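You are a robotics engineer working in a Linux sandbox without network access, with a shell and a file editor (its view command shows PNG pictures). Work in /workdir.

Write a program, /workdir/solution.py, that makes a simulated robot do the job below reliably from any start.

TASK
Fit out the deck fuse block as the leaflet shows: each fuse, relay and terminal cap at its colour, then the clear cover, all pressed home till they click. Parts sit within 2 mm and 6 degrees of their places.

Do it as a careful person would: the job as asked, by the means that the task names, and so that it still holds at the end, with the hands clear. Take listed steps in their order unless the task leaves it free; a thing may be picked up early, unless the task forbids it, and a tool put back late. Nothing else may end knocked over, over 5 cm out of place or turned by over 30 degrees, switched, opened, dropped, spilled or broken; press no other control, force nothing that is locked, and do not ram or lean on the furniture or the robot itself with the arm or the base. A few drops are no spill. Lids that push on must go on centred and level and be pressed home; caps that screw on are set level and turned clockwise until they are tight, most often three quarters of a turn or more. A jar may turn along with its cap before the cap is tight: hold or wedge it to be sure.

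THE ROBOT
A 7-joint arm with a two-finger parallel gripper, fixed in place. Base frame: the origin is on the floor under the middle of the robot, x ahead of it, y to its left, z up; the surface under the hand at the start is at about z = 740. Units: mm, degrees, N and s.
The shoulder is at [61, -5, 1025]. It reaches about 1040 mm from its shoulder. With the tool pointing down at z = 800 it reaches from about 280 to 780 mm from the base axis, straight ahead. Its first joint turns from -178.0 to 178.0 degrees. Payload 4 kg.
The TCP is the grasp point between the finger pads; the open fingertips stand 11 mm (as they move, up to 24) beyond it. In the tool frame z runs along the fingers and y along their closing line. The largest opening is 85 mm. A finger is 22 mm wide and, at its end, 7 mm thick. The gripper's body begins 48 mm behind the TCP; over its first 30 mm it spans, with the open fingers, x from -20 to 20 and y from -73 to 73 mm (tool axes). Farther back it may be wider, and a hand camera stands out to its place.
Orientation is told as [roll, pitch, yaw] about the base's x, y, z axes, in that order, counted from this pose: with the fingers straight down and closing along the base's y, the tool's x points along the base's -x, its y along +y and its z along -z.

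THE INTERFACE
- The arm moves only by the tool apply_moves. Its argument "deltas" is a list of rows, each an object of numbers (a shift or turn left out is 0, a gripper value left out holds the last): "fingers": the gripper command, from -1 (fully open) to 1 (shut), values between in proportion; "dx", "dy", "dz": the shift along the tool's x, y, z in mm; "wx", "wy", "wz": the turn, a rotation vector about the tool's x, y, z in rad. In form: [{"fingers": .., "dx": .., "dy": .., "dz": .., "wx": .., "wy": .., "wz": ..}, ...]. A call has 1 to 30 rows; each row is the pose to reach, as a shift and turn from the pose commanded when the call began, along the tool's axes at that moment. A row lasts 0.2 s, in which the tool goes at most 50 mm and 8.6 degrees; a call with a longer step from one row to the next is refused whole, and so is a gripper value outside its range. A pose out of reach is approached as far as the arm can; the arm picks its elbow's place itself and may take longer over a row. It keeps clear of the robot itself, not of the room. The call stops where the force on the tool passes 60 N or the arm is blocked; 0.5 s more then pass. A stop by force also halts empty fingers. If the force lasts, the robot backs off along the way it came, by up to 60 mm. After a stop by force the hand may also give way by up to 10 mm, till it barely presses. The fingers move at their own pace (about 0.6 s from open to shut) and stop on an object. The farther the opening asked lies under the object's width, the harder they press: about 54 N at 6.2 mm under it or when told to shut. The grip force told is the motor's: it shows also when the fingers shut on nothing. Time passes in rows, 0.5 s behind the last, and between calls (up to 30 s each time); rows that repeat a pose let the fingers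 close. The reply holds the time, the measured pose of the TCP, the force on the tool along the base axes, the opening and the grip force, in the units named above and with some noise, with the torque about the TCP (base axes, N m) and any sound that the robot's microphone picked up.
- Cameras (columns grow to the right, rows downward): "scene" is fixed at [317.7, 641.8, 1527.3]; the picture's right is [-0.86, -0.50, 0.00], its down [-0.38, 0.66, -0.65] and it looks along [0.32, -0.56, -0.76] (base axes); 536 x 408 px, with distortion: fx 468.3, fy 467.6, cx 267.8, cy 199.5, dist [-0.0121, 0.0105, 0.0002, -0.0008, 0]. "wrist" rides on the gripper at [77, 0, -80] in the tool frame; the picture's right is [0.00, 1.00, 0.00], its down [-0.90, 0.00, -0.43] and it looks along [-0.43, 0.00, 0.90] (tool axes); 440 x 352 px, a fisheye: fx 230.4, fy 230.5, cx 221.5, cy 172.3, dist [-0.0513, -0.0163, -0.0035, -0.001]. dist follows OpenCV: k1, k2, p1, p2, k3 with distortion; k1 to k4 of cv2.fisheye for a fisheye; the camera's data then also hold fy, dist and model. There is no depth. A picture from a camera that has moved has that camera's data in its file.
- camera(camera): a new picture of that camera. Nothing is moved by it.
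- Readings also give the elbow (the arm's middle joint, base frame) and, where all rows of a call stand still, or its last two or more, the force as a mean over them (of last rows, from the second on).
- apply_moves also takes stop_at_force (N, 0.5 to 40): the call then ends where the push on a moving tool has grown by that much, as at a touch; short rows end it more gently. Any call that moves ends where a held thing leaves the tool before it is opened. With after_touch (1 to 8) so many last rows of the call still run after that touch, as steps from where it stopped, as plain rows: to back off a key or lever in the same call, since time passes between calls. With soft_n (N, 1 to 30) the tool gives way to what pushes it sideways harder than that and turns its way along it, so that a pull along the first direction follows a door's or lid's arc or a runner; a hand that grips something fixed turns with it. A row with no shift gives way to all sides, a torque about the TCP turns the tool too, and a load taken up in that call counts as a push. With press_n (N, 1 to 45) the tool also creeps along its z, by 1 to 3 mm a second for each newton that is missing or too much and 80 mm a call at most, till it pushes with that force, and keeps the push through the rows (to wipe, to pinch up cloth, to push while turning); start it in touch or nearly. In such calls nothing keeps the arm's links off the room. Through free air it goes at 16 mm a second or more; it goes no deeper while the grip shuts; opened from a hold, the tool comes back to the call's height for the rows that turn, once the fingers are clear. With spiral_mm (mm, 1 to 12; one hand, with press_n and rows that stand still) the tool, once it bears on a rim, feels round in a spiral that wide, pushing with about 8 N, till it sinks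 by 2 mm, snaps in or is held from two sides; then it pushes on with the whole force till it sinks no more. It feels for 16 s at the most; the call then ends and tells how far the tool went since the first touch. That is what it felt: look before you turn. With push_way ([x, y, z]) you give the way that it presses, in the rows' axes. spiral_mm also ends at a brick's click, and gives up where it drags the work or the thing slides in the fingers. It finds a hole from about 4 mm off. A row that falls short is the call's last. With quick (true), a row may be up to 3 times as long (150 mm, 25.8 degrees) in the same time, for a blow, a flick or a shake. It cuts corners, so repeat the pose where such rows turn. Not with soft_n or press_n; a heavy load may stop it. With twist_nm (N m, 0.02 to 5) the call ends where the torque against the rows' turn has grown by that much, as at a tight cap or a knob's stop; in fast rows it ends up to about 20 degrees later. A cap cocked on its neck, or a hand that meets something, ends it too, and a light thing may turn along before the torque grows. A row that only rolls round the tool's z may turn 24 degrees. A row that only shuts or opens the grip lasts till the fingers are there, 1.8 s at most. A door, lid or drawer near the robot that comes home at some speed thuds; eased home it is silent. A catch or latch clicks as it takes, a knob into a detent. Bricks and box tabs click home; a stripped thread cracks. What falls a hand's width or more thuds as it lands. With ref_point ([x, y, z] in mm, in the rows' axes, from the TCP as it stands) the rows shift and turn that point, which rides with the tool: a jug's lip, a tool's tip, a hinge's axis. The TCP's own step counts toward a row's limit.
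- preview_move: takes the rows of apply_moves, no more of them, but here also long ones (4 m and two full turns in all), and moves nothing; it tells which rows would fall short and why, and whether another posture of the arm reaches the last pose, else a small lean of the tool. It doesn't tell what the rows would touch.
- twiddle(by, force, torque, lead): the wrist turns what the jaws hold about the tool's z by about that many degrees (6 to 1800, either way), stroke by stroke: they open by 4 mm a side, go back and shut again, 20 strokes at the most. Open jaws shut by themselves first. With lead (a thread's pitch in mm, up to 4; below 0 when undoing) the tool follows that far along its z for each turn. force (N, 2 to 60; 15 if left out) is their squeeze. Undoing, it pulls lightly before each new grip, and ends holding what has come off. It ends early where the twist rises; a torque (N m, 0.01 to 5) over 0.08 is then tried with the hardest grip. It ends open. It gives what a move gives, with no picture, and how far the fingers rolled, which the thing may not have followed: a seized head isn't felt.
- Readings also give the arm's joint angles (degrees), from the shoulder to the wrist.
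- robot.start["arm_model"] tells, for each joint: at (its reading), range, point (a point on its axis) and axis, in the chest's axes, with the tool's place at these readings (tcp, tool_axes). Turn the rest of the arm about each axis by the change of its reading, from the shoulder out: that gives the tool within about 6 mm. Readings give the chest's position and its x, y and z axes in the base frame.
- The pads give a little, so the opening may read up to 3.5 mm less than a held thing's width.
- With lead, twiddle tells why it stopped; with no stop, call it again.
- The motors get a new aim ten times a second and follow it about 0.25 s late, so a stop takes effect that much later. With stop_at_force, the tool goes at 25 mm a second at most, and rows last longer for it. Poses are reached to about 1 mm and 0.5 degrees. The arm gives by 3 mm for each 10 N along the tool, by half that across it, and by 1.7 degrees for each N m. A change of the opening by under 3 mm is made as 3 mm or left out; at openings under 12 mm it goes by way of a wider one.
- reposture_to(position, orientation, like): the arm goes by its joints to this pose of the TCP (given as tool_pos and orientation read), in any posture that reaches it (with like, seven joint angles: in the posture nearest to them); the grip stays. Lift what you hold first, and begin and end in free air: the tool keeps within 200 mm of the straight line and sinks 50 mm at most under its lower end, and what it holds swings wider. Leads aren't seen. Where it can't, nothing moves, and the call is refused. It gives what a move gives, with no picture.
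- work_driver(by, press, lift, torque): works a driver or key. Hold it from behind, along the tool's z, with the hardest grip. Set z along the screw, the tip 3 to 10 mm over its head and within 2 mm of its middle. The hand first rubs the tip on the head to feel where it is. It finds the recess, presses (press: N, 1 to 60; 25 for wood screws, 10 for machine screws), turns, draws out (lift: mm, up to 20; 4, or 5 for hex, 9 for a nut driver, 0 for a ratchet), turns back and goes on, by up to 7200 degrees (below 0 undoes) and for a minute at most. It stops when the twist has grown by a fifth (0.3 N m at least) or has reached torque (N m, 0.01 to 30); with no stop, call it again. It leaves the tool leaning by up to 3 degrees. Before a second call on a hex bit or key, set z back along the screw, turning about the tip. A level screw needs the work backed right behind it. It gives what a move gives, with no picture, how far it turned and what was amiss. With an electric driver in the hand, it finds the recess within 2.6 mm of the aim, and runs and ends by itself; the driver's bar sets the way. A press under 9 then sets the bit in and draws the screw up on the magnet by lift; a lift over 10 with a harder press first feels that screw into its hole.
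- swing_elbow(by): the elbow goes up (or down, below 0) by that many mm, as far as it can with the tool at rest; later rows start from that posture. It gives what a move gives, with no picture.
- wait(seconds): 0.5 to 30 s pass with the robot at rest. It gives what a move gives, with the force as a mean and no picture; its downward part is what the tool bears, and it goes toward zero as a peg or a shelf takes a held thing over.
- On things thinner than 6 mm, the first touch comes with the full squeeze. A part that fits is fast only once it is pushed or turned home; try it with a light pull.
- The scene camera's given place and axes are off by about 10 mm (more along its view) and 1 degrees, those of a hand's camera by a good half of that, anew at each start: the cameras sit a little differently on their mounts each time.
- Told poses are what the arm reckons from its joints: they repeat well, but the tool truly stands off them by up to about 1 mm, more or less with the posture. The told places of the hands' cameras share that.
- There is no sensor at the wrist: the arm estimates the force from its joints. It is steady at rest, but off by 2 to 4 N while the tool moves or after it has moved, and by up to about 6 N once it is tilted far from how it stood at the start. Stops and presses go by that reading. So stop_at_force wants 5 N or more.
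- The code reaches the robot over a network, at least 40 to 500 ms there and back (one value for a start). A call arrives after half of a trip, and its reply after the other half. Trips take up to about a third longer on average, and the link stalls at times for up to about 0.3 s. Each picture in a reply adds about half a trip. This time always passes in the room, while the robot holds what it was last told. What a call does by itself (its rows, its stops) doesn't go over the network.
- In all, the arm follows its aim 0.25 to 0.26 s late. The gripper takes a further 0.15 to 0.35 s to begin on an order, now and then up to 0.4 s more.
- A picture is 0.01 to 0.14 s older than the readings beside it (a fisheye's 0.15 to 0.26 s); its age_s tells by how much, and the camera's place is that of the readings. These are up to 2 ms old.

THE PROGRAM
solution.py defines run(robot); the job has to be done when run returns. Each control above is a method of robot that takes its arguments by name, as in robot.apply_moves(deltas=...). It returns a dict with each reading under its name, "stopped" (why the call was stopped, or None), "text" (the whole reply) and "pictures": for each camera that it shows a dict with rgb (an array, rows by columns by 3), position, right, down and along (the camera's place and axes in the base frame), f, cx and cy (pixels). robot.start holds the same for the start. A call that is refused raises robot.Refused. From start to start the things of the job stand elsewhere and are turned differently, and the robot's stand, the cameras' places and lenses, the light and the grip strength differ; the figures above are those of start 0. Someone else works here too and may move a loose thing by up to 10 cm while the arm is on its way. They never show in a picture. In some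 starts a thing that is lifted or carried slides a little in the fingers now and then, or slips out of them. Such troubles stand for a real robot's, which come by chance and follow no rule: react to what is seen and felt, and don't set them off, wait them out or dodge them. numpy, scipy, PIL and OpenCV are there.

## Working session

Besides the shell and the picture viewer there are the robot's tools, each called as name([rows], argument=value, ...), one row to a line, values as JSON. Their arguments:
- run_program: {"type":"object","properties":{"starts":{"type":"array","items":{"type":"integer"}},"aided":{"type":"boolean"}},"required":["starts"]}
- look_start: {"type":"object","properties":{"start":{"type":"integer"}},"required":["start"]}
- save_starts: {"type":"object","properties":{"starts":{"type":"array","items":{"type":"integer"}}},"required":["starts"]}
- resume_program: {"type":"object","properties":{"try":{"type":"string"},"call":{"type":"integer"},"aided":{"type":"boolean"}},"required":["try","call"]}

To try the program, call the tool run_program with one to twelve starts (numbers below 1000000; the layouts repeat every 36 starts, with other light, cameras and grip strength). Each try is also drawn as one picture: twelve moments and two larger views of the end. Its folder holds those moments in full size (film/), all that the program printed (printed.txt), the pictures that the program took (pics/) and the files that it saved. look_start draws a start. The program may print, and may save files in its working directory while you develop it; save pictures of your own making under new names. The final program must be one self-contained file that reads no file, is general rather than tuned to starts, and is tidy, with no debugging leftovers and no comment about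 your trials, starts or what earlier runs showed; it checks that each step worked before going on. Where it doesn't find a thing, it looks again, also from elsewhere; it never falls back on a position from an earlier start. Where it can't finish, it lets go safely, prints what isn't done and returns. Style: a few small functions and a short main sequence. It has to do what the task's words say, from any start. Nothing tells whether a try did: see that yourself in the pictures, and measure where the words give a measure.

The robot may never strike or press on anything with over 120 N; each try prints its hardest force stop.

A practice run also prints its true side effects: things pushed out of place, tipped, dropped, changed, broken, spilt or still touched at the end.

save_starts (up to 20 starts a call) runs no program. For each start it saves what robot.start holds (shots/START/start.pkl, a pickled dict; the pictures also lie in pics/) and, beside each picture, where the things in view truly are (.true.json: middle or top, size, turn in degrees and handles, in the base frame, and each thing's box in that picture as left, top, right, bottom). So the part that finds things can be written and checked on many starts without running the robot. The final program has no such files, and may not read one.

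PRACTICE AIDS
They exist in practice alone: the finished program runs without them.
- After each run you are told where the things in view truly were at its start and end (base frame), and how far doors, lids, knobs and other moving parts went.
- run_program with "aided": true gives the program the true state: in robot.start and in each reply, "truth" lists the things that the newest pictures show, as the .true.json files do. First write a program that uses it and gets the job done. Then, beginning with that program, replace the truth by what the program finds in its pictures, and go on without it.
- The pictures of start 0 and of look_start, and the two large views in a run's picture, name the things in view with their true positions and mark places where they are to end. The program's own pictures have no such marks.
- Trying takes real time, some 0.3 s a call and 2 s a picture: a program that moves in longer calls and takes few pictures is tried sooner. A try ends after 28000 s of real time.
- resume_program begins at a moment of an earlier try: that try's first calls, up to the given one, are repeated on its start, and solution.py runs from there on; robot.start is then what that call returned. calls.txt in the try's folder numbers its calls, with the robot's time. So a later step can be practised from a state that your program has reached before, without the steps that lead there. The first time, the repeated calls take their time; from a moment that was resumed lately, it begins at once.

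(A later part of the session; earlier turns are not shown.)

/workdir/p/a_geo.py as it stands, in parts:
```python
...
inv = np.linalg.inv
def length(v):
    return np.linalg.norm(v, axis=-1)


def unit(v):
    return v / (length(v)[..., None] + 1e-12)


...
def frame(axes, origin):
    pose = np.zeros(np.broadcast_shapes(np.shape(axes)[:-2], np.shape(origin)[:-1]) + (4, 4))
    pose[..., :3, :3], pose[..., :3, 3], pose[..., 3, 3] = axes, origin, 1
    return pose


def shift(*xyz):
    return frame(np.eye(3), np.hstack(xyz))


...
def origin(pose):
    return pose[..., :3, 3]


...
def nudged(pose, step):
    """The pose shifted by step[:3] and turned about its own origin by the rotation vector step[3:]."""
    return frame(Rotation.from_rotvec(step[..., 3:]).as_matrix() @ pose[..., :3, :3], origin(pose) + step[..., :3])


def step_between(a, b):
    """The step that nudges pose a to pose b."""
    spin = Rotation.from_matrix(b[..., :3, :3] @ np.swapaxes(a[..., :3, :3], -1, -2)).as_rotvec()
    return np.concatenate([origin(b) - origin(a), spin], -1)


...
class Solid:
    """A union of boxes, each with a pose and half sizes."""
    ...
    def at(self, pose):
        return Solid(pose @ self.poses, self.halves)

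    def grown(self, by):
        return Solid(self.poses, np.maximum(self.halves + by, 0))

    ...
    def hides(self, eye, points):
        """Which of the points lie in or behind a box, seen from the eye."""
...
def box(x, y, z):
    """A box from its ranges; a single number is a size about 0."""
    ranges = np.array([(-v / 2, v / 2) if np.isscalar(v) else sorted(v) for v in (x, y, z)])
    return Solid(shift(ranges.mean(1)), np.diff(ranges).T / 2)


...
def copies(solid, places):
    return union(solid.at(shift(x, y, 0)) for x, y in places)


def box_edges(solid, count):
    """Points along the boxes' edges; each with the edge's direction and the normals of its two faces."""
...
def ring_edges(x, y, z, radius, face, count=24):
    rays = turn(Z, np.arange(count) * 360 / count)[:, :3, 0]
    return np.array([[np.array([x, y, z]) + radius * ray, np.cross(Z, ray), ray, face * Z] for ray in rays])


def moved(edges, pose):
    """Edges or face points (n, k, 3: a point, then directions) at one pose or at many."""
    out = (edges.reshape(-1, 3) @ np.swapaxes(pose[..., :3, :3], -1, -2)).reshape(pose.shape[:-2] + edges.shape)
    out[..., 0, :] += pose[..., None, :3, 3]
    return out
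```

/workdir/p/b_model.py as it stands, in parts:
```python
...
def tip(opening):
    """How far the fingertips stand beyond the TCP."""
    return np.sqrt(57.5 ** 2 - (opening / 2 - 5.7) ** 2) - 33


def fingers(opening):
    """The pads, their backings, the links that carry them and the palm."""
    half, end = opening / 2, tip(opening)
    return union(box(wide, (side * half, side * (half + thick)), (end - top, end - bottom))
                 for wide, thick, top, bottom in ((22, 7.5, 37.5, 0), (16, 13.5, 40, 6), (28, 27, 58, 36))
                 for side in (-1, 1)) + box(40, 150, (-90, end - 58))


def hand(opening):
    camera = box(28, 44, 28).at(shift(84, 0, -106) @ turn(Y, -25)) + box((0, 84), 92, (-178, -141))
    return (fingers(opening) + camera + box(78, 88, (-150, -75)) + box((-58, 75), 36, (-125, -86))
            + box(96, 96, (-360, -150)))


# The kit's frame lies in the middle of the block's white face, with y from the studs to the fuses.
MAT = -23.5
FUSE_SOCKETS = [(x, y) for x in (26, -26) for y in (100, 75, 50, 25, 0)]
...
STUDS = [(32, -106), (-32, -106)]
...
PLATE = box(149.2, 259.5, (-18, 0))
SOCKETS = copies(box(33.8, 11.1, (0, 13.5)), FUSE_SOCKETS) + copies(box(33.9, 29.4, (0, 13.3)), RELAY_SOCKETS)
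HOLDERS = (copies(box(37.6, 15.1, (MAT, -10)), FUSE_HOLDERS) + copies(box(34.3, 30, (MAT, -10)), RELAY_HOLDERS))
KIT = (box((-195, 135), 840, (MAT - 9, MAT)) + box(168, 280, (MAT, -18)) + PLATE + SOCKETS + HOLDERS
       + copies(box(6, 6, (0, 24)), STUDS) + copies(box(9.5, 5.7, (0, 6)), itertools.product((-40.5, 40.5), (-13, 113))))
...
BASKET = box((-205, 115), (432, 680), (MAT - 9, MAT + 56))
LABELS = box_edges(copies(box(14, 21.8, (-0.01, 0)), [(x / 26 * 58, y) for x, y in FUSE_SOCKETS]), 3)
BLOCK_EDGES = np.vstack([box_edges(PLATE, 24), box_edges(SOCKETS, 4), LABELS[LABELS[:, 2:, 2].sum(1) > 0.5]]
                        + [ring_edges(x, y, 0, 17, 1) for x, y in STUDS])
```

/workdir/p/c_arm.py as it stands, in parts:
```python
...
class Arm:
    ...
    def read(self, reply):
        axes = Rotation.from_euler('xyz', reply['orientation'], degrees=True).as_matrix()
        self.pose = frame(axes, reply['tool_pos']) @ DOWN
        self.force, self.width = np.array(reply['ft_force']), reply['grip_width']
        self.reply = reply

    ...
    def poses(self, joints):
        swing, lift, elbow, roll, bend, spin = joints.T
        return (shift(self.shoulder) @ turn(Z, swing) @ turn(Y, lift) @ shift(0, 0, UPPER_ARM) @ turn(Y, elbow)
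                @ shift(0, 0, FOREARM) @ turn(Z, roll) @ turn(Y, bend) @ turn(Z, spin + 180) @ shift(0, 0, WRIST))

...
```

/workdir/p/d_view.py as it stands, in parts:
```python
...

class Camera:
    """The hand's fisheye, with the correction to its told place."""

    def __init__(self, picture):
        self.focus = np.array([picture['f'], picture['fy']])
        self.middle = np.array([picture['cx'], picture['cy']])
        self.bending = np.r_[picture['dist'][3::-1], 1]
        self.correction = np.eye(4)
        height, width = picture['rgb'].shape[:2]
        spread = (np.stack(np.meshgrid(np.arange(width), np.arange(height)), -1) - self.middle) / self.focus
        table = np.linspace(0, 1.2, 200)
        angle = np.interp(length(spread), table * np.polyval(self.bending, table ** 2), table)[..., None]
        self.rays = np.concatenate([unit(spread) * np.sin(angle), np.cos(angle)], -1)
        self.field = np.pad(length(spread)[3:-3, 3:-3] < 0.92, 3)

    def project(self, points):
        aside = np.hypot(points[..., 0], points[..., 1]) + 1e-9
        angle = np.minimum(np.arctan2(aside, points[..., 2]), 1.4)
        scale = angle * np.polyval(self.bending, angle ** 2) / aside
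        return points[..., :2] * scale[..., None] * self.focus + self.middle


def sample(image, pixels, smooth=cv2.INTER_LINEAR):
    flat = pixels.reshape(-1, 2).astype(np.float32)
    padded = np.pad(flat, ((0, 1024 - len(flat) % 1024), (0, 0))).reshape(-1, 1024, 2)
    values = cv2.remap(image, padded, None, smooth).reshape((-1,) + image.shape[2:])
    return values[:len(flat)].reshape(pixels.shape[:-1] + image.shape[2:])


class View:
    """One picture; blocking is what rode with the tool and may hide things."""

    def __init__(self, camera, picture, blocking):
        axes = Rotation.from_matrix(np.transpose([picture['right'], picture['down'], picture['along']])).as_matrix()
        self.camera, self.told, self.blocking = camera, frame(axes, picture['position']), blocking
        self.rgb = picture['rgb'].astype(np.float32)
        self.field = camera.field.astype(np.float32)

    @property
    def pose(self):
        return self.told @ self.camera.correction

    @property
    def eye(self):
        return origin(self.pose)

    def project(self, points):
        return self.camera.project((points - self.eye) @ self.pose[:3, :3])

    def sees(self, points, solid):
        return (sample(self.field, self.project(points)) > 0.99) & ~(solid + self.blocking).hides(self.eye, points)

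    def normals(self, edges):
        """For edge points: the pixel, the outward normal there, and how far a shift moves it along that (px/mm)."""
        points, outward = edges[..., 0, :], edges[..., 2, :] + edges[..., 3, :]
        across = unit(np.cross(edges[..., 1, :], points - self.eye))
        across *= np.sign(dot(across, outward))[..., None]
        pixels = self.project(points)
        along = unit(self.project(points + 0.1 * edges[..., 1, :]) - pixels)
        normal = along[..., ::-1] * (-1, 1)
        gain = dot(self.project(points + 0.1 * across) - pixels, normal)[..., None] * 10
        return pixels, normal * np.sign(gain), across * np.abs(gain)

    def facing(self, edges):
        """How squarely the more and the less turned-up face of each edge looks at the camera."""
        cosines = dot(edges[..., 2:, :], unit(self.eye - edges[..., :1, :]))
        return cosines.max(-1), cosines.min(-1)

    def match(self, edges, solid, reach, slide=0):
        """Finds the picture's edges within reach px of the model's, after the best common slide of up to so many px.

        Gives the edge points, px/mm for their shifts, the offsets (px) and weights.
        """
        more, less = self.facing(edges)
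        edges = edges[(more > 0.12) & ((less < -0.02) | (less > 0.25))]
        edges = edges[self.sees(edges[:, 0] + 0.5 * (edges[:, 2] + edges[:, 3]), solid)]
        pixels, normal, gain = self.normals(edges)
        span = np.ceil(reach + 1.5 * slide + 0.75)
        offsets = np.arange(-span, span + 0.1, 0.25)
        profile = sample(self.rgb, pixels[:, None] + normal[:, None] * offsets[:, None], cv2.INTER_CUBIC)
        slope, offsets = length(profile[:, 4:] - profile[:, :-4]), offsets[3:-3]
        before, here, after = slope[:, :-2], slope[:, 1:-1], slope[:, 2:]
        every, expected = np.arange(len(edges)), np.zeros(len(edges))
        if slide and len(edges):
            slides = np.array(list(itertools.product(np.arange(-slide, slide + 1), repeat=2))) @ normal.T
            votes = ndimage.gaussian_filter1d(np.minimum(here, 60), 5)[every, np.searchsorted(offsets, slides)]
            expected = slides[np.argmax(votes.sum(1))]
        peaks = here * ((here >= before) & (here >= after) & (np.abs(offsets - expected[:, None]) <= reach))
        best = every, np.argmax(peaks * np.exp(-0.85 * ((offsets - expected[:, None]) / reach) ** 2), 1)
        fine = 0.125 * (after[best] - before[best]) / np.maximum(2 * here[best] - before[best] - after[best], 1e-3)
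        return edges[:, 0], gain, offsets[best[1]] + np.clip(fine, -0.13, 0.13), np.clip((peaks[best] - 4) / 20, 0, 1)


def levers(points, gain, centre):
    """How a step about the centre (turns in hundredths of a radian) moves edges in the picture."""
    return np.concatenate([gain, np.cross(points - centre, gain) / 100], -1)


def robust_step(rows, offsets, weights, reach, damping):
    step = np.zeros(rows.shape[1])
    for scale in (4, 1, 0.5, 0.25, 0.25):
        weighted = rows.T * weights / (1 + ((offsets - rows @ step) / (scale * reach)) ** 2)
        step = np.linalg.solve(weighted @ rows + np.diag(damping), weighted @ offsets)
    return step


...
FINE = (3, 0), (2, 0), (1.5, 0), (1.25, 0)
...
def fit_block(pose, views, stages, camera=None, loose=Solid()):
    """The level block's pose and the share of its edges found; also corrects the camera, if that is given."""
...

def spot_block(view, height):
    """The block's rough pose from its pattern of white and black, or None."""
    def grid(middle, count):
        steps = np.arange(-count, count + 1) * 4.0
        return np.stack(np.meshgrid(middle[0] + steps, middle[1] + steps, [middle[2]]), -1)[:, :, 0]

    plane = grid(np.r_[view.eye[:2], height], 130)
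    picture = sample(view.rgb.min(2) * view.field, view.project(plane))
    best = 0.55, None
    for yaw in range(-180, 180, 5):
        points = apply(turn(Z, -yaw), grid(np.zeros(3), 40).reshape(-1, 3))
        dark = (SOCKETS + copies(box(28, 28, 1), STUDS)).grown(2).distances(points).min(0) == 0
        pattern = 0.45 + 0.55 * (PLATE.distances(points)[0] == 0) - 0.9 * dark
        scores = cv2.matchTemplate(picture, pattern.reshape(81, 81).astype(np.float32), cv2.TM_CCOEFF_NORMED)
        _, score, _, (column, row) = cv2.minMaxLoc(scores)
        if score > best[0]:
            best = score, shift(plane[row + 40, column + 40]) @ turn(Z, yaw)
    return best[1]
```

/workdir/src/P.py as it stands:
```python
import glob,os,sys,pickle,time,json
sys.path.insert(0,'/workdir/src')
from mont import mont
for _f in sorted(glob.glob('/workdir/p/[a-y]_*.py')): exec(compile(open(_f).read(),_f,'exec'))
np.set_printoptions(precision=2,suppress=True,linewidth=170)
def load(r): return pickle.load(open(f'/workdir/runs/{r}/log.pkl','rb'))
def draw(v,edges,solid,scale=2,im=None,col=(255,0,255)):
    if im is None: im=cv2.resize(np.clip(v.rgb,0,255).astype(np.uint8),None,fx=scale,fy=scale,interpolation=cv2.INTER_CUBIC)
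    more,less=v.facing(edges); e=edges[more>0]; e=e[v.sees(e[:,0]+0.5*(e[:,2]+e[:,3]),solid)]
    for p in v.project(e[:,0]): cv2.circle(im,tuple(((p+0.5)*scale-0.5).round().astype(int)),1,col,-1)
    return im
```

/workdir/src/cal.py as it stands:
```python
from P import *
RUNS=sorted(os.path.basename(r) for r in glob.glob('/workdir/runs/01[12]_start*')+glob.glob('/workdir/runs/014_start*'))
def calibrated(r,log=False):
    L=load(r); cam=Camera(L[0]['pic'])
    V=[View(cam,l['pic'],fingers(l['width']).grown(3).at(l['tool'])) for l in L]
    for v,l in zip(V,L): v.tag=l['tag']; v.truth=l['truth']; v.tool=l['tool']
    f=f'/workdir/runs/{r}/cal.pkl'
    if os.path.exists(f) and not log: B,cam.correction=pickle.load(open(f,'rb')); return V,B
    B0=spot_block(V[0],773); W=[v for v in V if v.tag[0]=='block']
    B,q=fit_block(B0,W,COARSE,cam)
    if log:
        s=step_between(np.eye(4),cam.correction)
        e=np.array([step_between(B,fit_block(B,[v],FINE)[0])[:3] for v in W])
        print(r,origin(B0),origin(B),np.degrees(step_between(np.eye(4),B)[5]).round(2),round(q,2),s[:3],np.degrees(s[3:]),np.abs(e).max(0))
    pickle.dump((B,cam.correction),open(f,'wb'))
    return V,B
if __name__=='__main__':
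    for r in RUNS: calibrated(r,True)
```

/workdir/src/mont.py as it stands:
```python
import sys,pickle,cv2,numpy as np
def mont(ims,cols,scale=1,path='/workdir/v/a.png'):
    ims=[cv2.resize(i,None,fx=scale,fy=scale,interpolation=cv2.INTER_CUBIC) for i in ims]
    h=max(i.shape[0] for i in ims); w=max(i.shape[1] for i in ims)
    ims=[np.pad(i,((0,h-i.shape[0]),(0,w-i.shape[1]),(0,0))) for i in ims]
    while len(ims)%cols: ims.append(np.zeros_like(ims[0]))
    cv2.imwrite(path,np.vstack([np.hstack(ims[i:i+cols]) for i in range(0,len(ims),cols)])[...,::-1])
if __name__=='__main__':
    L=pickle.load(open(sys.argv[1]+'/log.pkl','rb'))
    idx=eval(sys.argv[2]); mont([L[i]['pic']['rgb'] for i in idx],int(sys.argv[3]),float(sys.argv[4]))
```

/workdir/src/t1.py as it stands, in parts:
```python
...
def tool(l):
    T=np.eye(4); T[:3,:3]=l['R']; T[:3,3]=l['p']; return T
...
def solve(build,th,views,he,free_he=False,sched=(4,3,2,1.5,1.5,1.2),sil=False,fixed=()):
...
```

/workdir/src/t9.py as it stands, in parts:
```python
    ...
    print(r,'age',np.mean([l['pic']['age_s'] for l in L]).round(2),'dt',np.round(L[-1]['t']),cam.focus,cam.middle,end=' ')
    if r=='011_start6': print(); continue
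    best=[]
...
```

```bash
cd /workdir/src; mv ../runs/014_start9 ../runs/lag9; python -c "
from cal import *
V,B=calibrated('lag9',True)
for v in V[1:]:
    b,q=fit_block(B,[v],FINE); s=step_between(B,b); print(v.tag,origin(v.told),s[:3],np.degrees(s[5]).round(2),round(q,2))
"
```

```text
lag9 [ 628.1 -102.3  773. ] [ 626.86 -104.63  775.34] 0.05 0.82 [ 3.26 -1.06  4.54] [-0.36 -0.44 -0.45] [0.47 0.95 0.28]
('a',) [ 624.3 -104.6 1018. ] [ 0.01 -0.07 -0.25] 0.02 0.92
('b',) [ 624.3 -104.6 1018. ] [ 0.12  0.02 -0.11] 0.07 0.93
('block',) [ 624.3 -104.6 1018.2] [ 0.13 -0.03 -0.1 ] 0.07 0.92
('a',) [ 592.1 -104.5  944.2] [-0.02 -0.61 -0.29] 0.06 0.94
('b',) [ 592.2 -104.4  944.3] [ 0.07 -0.9  -0.13] 0.06 0.93
('block',) [ 592.3 -104.3  944.5] [-0.04 -0.95 -0.19] 0.02 0.94
('a',) [ 624.4 -140.9  921. ] [ 0.57 -0.08 -0.02] 0.2 0.92
('b',) [ 624.4 -141.   920.9] [ 0.51 -0.02  0.07] 0.16 0.92
('block',) [ 624.4 -141.   921. ] [0.47 0.03 0.1 ] 0.15 0.92
('a',) [ 601.5 -194.9  931.6] [-0.09  0.57  0.24] 0.22 0.93
('b',) [ 601.5 -194.9  931.6] [-0.09  0.46  0.12] 0.18 0.94
('block',) [ 601.5 -195.   931.6] [-0.08  0.39  0.05] 0.17 0.94
('a',) [624.9 -68.8 920.8] [-0.01  0.46 -0.53] -0.19 0.94
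('b',) [624.9 -68.8 920.7] [ 0.04  0.03 -0.37] -0.19 0.95
('block',) [624.9 -68.8 920.7] [ 0.04  0.03 -0.28] -0.19 0.95
('a',) [601.1  -4.5 931.6] [-0.38 -0.13  0.01] -0.17 0.95
('b',) [601.1  -4.5 931.6] [-0.38 -0.06  0.02] -0.14 0.94
('block',) [601.1  -4.5 931.7] [-0.3  -0.02  0.1 ] -0.1 0.94
```

```bash
cd /workdir/src; python -c "
from cal import *
ims=[]
for r,i in (('012_start0',16),('012_start33',7),('012_start31',7)):
    V,B=calibrated(r); v=V[i]; w=load(r)[i]['width']; print(w)
    v.blocking=Solid()
    S=fingers(w)[:2].at(v.tool)
    im=draw(v,box_edges(S,8),S,6); raw=cv2.resize(v.rgb.astype(np.uint8),None,fx=6,fy=6,interpolation=cv2.INTER_CUBIC)
    for m in (raw,im): ims.append((255*(m[190*6:300*6,70*6:160*6]/255)**0.6).astype(np.uint8))
mont(ims[::2]+ims[1::2],3,1)
"
```

```text
85.1
85.3
85.3
```

View /workdir/v/a.png

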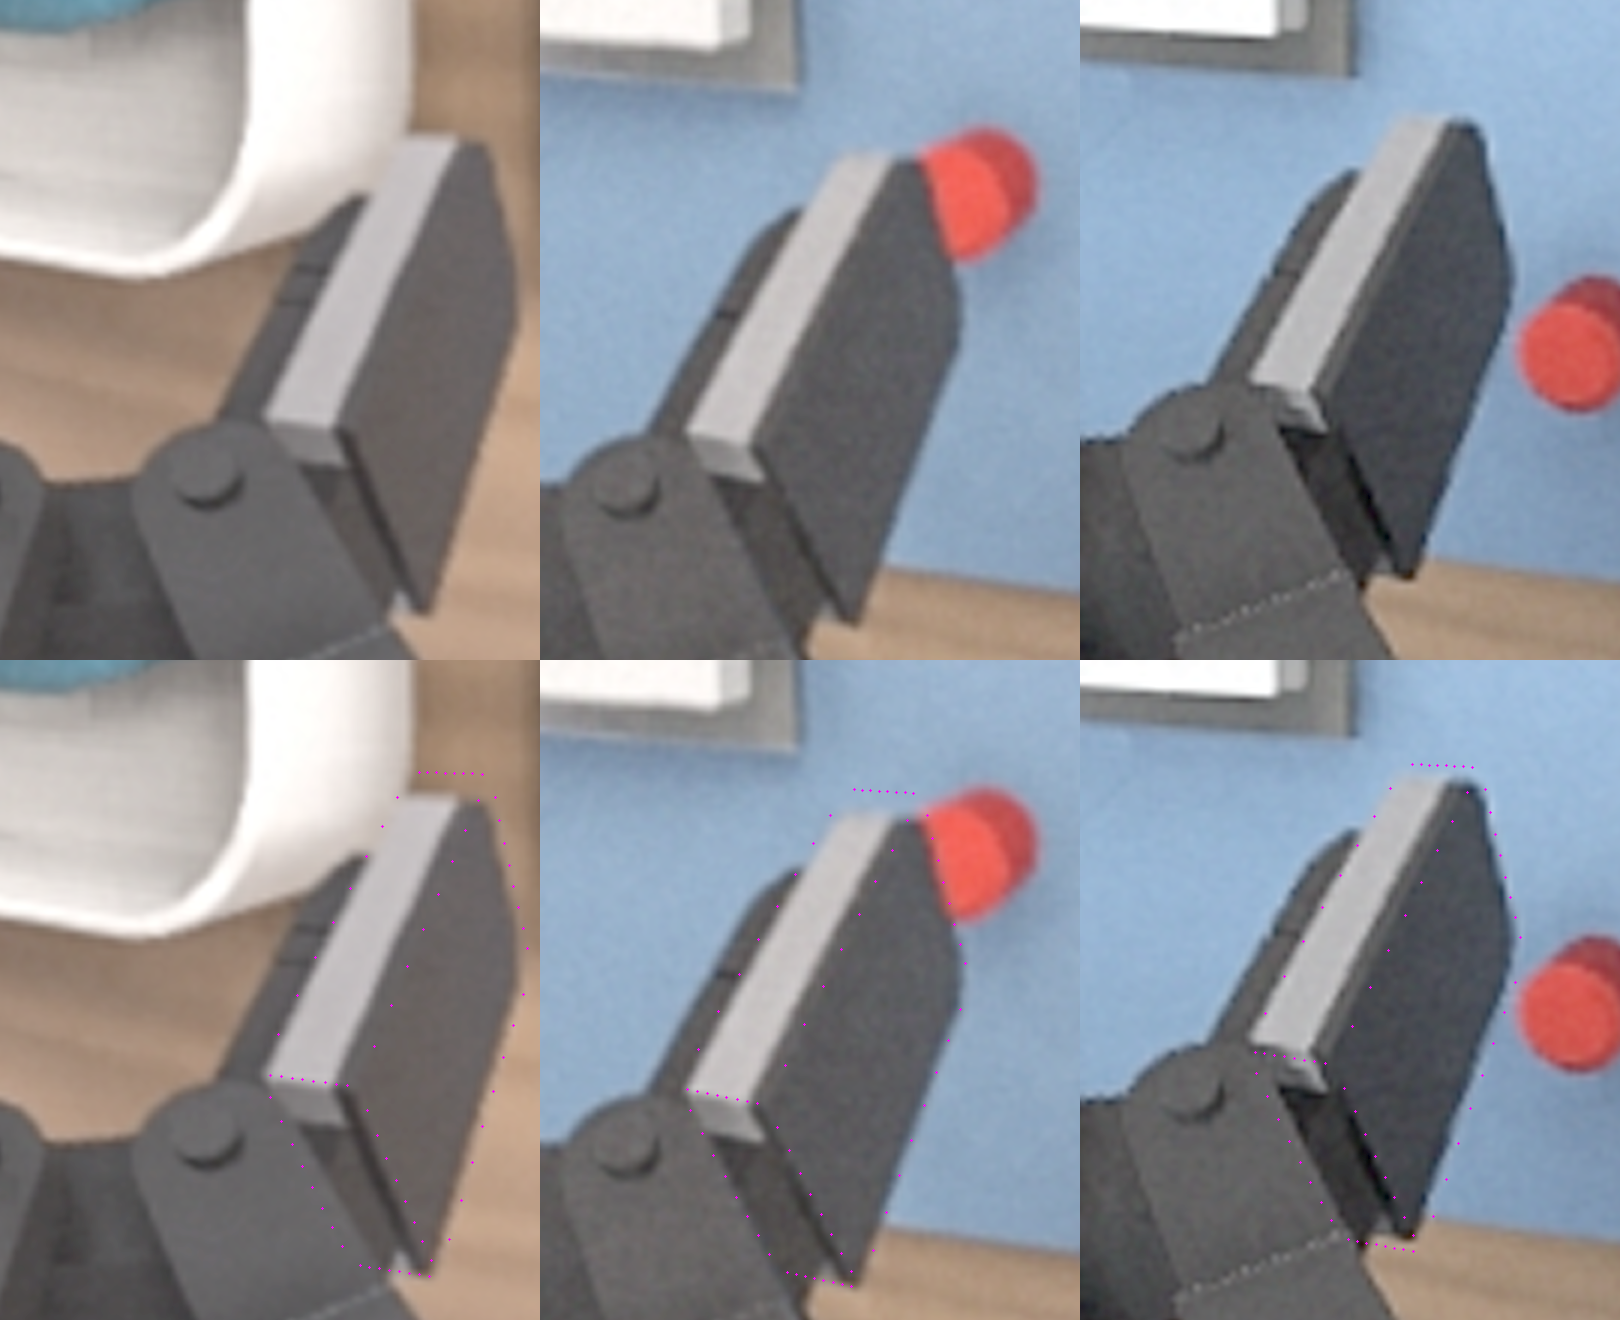

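```bash
cd /workdir/src; cat > t10.py <<'E'
from cal import *
def seg(a,b,n1,n2,n): return np.array([[np.add(a,np.subtract(b,a)*t),unit(np.subtract(b,a)*1.),n1,n2] for t in np.linspace(0,1,n)],float)
def pads(w,s):
    h,t=w/2,tip(w); y=s*Y
    return [(seg((11,s*(h+1.3),t-35),(11,s*(h+1.3),t-8),X,-y,8),y),(seg((11,s*(h+7.5),t-35),(11,s*(h+7.5),t-18),X,y,6),y),(seg((-11,s*(h+.7),t-35),(-11,s*(h+.7),t-8),-X,-y,8),y),(seg((-6,s*(h+.7),t-.5),(6,s*(h+.7),t-.5),Z,-y,6),Z),(seg((11,s*(h+3),t-37.5),(11,s*(h+6),t-37.5),X,-Z,3),Z)]
out=[]
for r in RUNS:
    if r=='011_start6': continue
    V,B=calibrated(r); L=load(r); res=[]
    for s in (-1,1):
        for k in range(5):
            d=[]
            for v,l in zip(V,L):
                e,dr=pads(l['width'],s)[k]; v.blocking=Solid(); v.facing=lambda e:(np.ones(len(e)),np.ones(len(e)))
                p,g,o,w=v.match(moved(e,v.tool),Solid(),3); d+=list((o/(g@(v.tool[:3,:3]@dr)))[w>0.5])
            res.append(np.median(d))
    print(r,np.array(res),L[3]['width']); out.append(res)
print(np.median(out,0),np.std(out,0))
# holders
res={}
for r in RUNS:
    if r in('011_start6','012_start9'): continue
    V,B=calibrated(r); B[:3,:3]=np.eye(3)
    for v in V:
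        if v.tag[0]!='parts': continue
        for name,S in (('f',HOLDERS[:10]),('r',HOLDERS[10:]),('b',KIT[0])):
            E=box_edges(S,4 if name!='b' else 60); 
            p,g,o,w=v.match(moved(E,B),KIT.at(B),2.5); q=p-origin(B)
            for pi,gi,oi,wi in zip(q,g,o,w):
                if wi<0.8: continue
                j=np.argmin(length(origin(S.poses)-pi)); d=(pi-origin(S.poses[j]))/S.halves[j]; on=np.abs(d)>0.98
                res.setdefault(name,[]).append(np.r_[gi,gi[:2]*np.sign(d[:2])*on[:2],gi[2]*(d[2]<-0.98),oi,RUNS.index(r)])
for n,a in res.items():
    a=np.array(a); A=np.c_[a[:,:6]]; x=robust_step(A,a[:,6],np.ones(len(a)),2,[1]*6); print(n,len(a),'dx dy dz halfx halfy bottom',x,np.median(np.abs(a[:,6]-A@x)))
E
python t10.py
```

```text
011_start14 [ 0.39 -0.47 -0.39  1.73  0.56  0.1  -0.93 -0.82  2.64  0.28] 85.2
012_start0 [ 0.63 -0.35 -0.14  1.4   0.44  0.11 -0.76 -0.74  2.17  0.07] 85.1
012_start11 [ 0.7  -0.28 -0.05  0.81 -0.29 -0.27 -0.97 -1.13  1.42 -0.96] 85.2
012_start12 [ 0.59 -0.19  0.06  0.71 -0.09 -0.46 -1.31 -1.17  2.29 -0.86] 85.3
012_start16 [ 0.45 -0.59 -0.39  1.19 -0.24  0.12 -0.77 -0.67  1.16 -0.73] 85.0
012_start20 [ 0.21 -0.88 -0.65  1.77 -0.07  0.31 -0.8  -0.57  1.76 -0.03] 85.2
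012_start23 [-0.3  -1.23 -1.05  2.2  -0.59  0.68 -0.15  0.05  0.39 -0.61] 85.2
012_start29 [ 1.35  0.49  0.69 -0.45  0.09 -0.58 -1.5  -1.46  2.63 -1.03] 85.1
012_start31 [ 0.34 -0.71 -0.51  1.57 -0.05  0.07 -0.89 -0.8   2.16 -0.08] 85.3
012_start33 [ 0.18 -0.78 -0.55  1.64 -0.18  0.16 -0.81 -0.7   1.45 -0.43] 85.3
012_start34 [ 0.03 -0.66 -0.72  1.54 -0.24  0.24 -0.56 -0.4   1.45 -0.16] 85.1
012_start35 [ 0.42 -0.52 -0.24  0.9  -0.45  0.06 -0.77 -0.77  1.16 -0.87] 85.1
012_start9 [-0.46 -1.22 -1.18  0.16 -0.1   0.77  0.01  0.14 -1.01 -1.45] 85.3
[ 0.39 -0.59 -0.39  1.4  -0.1   0.11 -0.8  -0.74  1.45 -0.61] [0.44 0.43 0.47 0.7  0.31 0.37 0.39 0.43 0.96 0.49]
f 18315 dx dy dz halfx halfy bottom [ 0.06  0.14 -0.34  0.02 -0.07  0.  ] 0.41619638300892936
r 6377 dx dy dz halfx halfy bottom [ 0.05  0.1  -0.26  0.01 -0.13  0.  ] 0.40542658198307835
b 11254 dx dy dz halfx halfy bottom [ 0.17 -0.37 -0.54 -0.45 -0.37  4.26] 0.3813195440553212
```

```bash
cd /workdir; python - <<'E'
s=open('p/b_model.py').read()
s=s.replace('MAT = -23.5','MAT = -24.0').replace('(MAT, -10)','(MAT, -10.3)')
old=s[s.index('LABELS = '):]
new='''LABELS = box_edges(copies(box(14, 21.8, (-0.01, 0)), [(x / 26 * 58, y) for x, y in FUSE_SOCKETS]), 3)
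RIM = box_edges(KIT[0].grown(-0.4), 40)
KIT_EDGES = np.vstack([box_edges(PLATE, 24), box_edges(SOCKETS + HOLDERS, 4), LABELS[LABELS[:, 2:, 2].sum(1) > 0.5],
                       RIM[RIM[:, 2:, 2].sum(1) > 0.5] + [0.4 * Z, 0 * Z, 0 * Z, 0 * Z]]
                      + [ring_edges(x, y, 0, 17, 1) for x, y in STUDS])
'''
s=s.replace(old,new)
s=s.replace('''def hand(opening):''','''def pad_edges(opening):
    """The lines on the two pads that the hand's camera sees best."""
    half, end, rows = opening / 2, tip(opening), []
    for y in (-Y, Y):
        for first, last in (((11, 1.55, -35), (11, 1.55, -8)), ((11, 6.8, -35), (11, 6.8, -18)),
                            ((-11, 0.15, -35), (-11, 0.15, -8)), ((-6, 0.7, 0.9), (6, 0.7, 0.9)),
                            ((11, 3, -37.8), (11, 6, -37.8))):
            points = (np.linspace(first, last, 6) + (0, half, end)) * (X + y + Z)
            rows += [[point, unit(points[-1] - points[0]), X, unit(X - y - Z)] for point in points]
    return np.array(rows)


def hand(opening):''')
open('p/b_model.py','w').write(s)

s=open('p/d_view.py').read()
s=s.replace('''    """The hand's fisheye, with the correction to its told place."""

    def __init__(self, picture):
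''','''    """The hand's fisheye; its mount is its pose in the tool frame, as told and as found."""

    def __init__(self, picture, tool):
        self.told_mount = self.mount = inv(tool) @ told_pose(picture)
''').replace("        self.correction = np.eye(4)\n","")
s=s.replace('''class Camera:''','''def told_pose(picture):
    axes = np.transpose([picture['right'], picture['down'], picture['along']])
    return frame(Rotation.from_matrix(axes).as_matrix(), picture['position'])


class Camera:''')
old=s[s.index('class View:'):s.index('    def normals')]
new='''class View:
    """One picture. All is in the kit's frame, whose pose in the base frame each picture finds for itself."""

    def __init__(self, camera, picture, kit, opening):
        self.camera, self.opening = camera, opening
        self.reading = told_pose(picture) @ inv(camera.told_mount)
        self.rgb = picture['rgb'].astype(np.float32)
        self.field = camera.field.astype(np.float32)
        self.place(kit)

    def place(self, kit):
        self.kit, self.tool = kit, inv(kit) @ self.reading
        self.pose = self.tool @ self.camera.mount
        self.eye = origin(self.pose)
        self.fingers = fingers(self.opening).at(self.tool)

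    def project(self, points):
        return self.camera.project((points - self.eye) @ self.pose[:3, :3])

    def sees(self, points, solid):
        seen = sample(self.field, self.project(points)) > 0.99
        seen[seen] = ~(solid + self.fingers.grown(1.5)).hides(self.eye, points[seen])
        return seen

'''
s=s.replace(old,new)
old=s[s.index('    def match('):s.index('        pixels, normal, gain = self.normals(edges)\n        span')]
new='''    def showing(self, edges, solid):
        """The edge points that should show as sharp lines."""
        more, less = self.facing(edges)
        edges = edges[(more > 0.12) & ((less < -0.02) | (less > 0.25))]
        return edges[self.sees(edges[:, 0] + 0.5 * (edges[:, 2] + edges[:, 3]), solid)]

    def match(self, edges, reach, slide=0):
        """Finds the picture's edges within reach px of the model's, after the best common slide of up to so many px.

        Gives px/mm for shifts of the edge points, the offsets (px) and weights.
        """
'''
s=s.replace(old,new).replace("return edges[:, 0], gain, offsets[best[1]]","return gain, offsets[best[1]]")
old=s[s.index('def levers'):s.index('def spot_block')]
new='''def levers(edges, gain, centre):
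    """How a step about the centre (turns in hundredths of a radian) moves edges in the picture."""
    return np.concatenate([gain, np.cross(edges[..., 0, :] - centre, gain) / 100], -1)


def robust_step(rows, offsets, weights, reach, damping):
    step = np.zeros(rows.shape[1])
    for scale in (4, 1, 0.5, 0.25, 0.25):
        weighted = rows.T * weights / (1 + ((offsets - rows @ step) / (scale * reach)) ** 2)
        step = np.linalg.solve(weighted @ rows + np.diag(damping), weighted @ offsets)
    return step * np.resize([1, 1, 1, 0.01, 0.01, 0.01], len(step))


def agreement(offsets, weights, least):
    return np.sum((weights > 0.2) & (np.abs(offsets) < 1)) / max(len(offsets), least)


FINE = (3, 0), (2, 0), (1.5, 0), (1.25, 0)
LEVEL = np.array([1, 1, 1, 1e9, 1e9, 1])


def calibrate(views, stages, with_kit=True):
    """Fits the camera's mount to the finger pads, and it and one kit pose to the kit's edges in all views."""
    camera, kit = views[0].camera, views[0].kit
    for reach, slide in stages:
        rows, found = [], []
        for view in views:
            pads, fixed = moved(pad_edges(view.opening), view.tool), view.showing(KIT_EDGES, KIT)
            for edges, weight, of_kit in [(pads, 1, 0)] + [(fixed, 0.05, 1)] * with_kit:
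                gain, offsets, weights = view.match(edges, reach, slide)
                own = -levers(edges, gain, view.eye) @ np.kron(np.eye(2), view.pose[:3, :3])
                rows.append(np.c_[levers(edges, gain, 0) * of_kit, own])
                found.append(np.c_[offsets, weights * weight])
        step = robust_step(np.vstack(rows), *np.vstack(found).T, reach, np.r_[0.05 * LEVEL, [0.05] * 3, [2] * 3])
        kit = kit @ nudged(np.eye(4), step[:6])
        camera.mount = camera.mount @ nudged(np.eye(4), step[6:])
        for view in views:
            view.place(kit)


def register(view, loose, stages=FINE):
    """Fits the view's own kit pose; returns the share of the kit's edges that agree."""
    for reach, slide in stages:
        edges = view.showing(KIT_EDGES, KIT + loose)
        gain, offsets, weights = view.match(edges, reach, slide)
        below = view.eye * (1, 1, 0)
        step = robust_step(levers(edges, gain, below), offsets, weights, reach, 20 * LEVEL)
        view.place(view.kit @ nudged(shift(below), step) @ shift(-below))
    return agreement(offsets, weights, 40)


'''
s=s.replace(old,new)
open('p/d_view.py','w').write(s)
s=open('src/P.py').read()
s=s.replace("more,less=v.facing(edges); e=edges[more>0]; e=e[v.sees(e[:,0]+0.5*(e[:,2]+e[:,3]),solid)]","e=edges if solid is None else v.showing(edges,solid)")
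open('src/P.py','w').write(s)
E
cd src; rm ../runs/*/cal.pkl; cat > cal.py <<'E'
from P import *
RUNS=sorted(os.path.basename(r) for r in glob.glob('/workdir/runs/01[12]_start*')+glob.glob('/workdir/runs/ds_start*'))
def calibrated(r,log=False):
    L=load(r); cam=Camera(L[0]['pic'],L[0]['tool'])
    V=[View(cam,l['pic'],np.eye(4),l['width']) for l in L]
    for v,l in zip(V,L): v.tag=l['tag']; v.truth=l['truth']
    f=f'/workdir/runs/{r}/cal.pkl'
    if os.path.exists(f) and not log:
        K,cam.mount=pickle.load(open(f,'rb'))
        for v,k in zip(V,K): v.place(k)
        return V
    calibrate(V[:1],((4,25),(4,8))+FINE,False); m0=cam.mount
    B0=spot_block(V[0],773); W=[v for v in V if v.tag[0]=='block']
    V[0].place(B0); register(V[0],Solid(),((4,8),)+FINE)
    for v in V: v.place(V[0].kit)
    calibrate(W,((4,10),(4,5))+FINE); B=W[0].kit; Q=[]
    for v in V: v.place(B); Q.append(register(v,Solid()))
    if log:
        s=step_between(cam.told_mount,cam.mount); s0=step_between(m0,cam.mount)
        e=np.array([origin(v.tool)-origin(inv(B)@v.reading) for v in V])
        print(r,origin(B),np.degrees(step_between(np.eye(4),B)[5]).round(2),np.r_[s[:3],np.degrees(s[3:])].round(1),np.r_[s0[:3],np.degrees(s0[3:])].round(1),np.abs(e).max(0).round(1),np.round([min(Q),np.median(Q)],2))
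    pickle.dump(([v.kit for v in V],cam.mount),open(f,'wb'))
    return V
if __name__=='__main__':
    for r in RUNS: calibrated(r,True)
E
time python cal.py
```

```text
011_start14 [ 724.88 -105.58  772.56] 0.04 [-1.3  5.3 -4.8  0.1 -0.8 -0.1] [ 0.2  0.5  0.2  0.1 -0.2  0.1] [0.8 0.5 0.7] [0.81 0.91]Traceback (most recent call last):
    m, n = a.shape[-2:]
    ^^^^
ValueError: not enough values to unpack (expected 2, got 0)

During handling of the above exception, another exception occurred:

Traceback (most recent call last):
  File "/workdir/src/cal.py", line 25, in <module>
    for r in RUNS: calibrated(r,True)
                   ~~~~~~~~~~^^^^^^^^
  File "/workdir/src/cal.py", line 14, in calibrated
    V[0].place(B0); register(V[0],Solid(),((4,8),)+FINE)
    ~~~~~~~~~~^^^^
  File "/workdir/p/d_view.py", line 49, in place
    self.kit, self.tool = kit, inv(kit) @ self.reading
                               ~~~^^^^^
numpy.linalg.LinAlgError: 0-dimensional array given. Array must be at least two-dimensional

real	0m2.215s
user	0m2.329s
sys	0m0.179s
```

```bash
cd /workdir/src; cat > t11.py <<'E'
from cal import *
ims=[]
for r in RUNS:
    L=load(r); cam=Camera(L[0]['pic'],L[0]['tool']); v=View(cam,L[0]['pic'],np.eye(4),L[0]['width'])
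    calibrate([v],((4,25),(4,8))+FINE,False); s=step_between(cam.told_mount,cam.mount)
    print(r,np.r_[s[:3],np.degrees(s[3:])].round(1),agreement(*v.match(moved(pad_edges(v.opening),v.tool),1.5)[1:],1).round(2))
    ims.append(draw(v,moved(pad_edges(v.opening),v.tool),None,2)[360:600,120:760])
mont(ims,3,1)
E
python t11.py
```

```text
011_start14 [-1.5  4.9 -5.  -0.  -0.5 -0.3] 1.0
011_start6 [-6.8  3.7 -6.3 -0.6 -0.2  0.3] 0.62
012_start0 [-1.7 -5.8 -2.9 -0.1  0.4  0.2] 1.0
012_start11 [-3.9 -4.1  1.5 -0.5  0.1 -0. ] 1.0
012_start12 [ 4.3  2.4  2.5 -0.2 -0.  -0.2] 1.0
012_start16 [ 0.7 -5.1 -0.7 -0.2  0.1 -0.2] 0.98
012_start20 [-9.5  1.9 -6.1 -0.7 -0.1  0.4] 0.68
012_start23 [ 4.6 -1.1  0.1 -0.  -0.1  0.1] 0.62
012_start29 [ 2.2  2.5  1.6 -0.3 -0.4 -0.1] 0.58
012_start31 [-3.1  3.9 -2.1 -0.1 -0.1  0. ] 0.72
012_start33 [-0.3  2.3  0.2  0.1  0.2 -0.3] 1.0
012_start34 [-5.9  3.7 -3.9 -0.9 -0.2 -0.3] 0.98
012_start35 [-4.3 -2.9 -4.9 -0.2  0.2 -0.4] 0.65
012_start9 [-0.9  3.4  2.9 -0.6  0.1  0.8] 0.73
```

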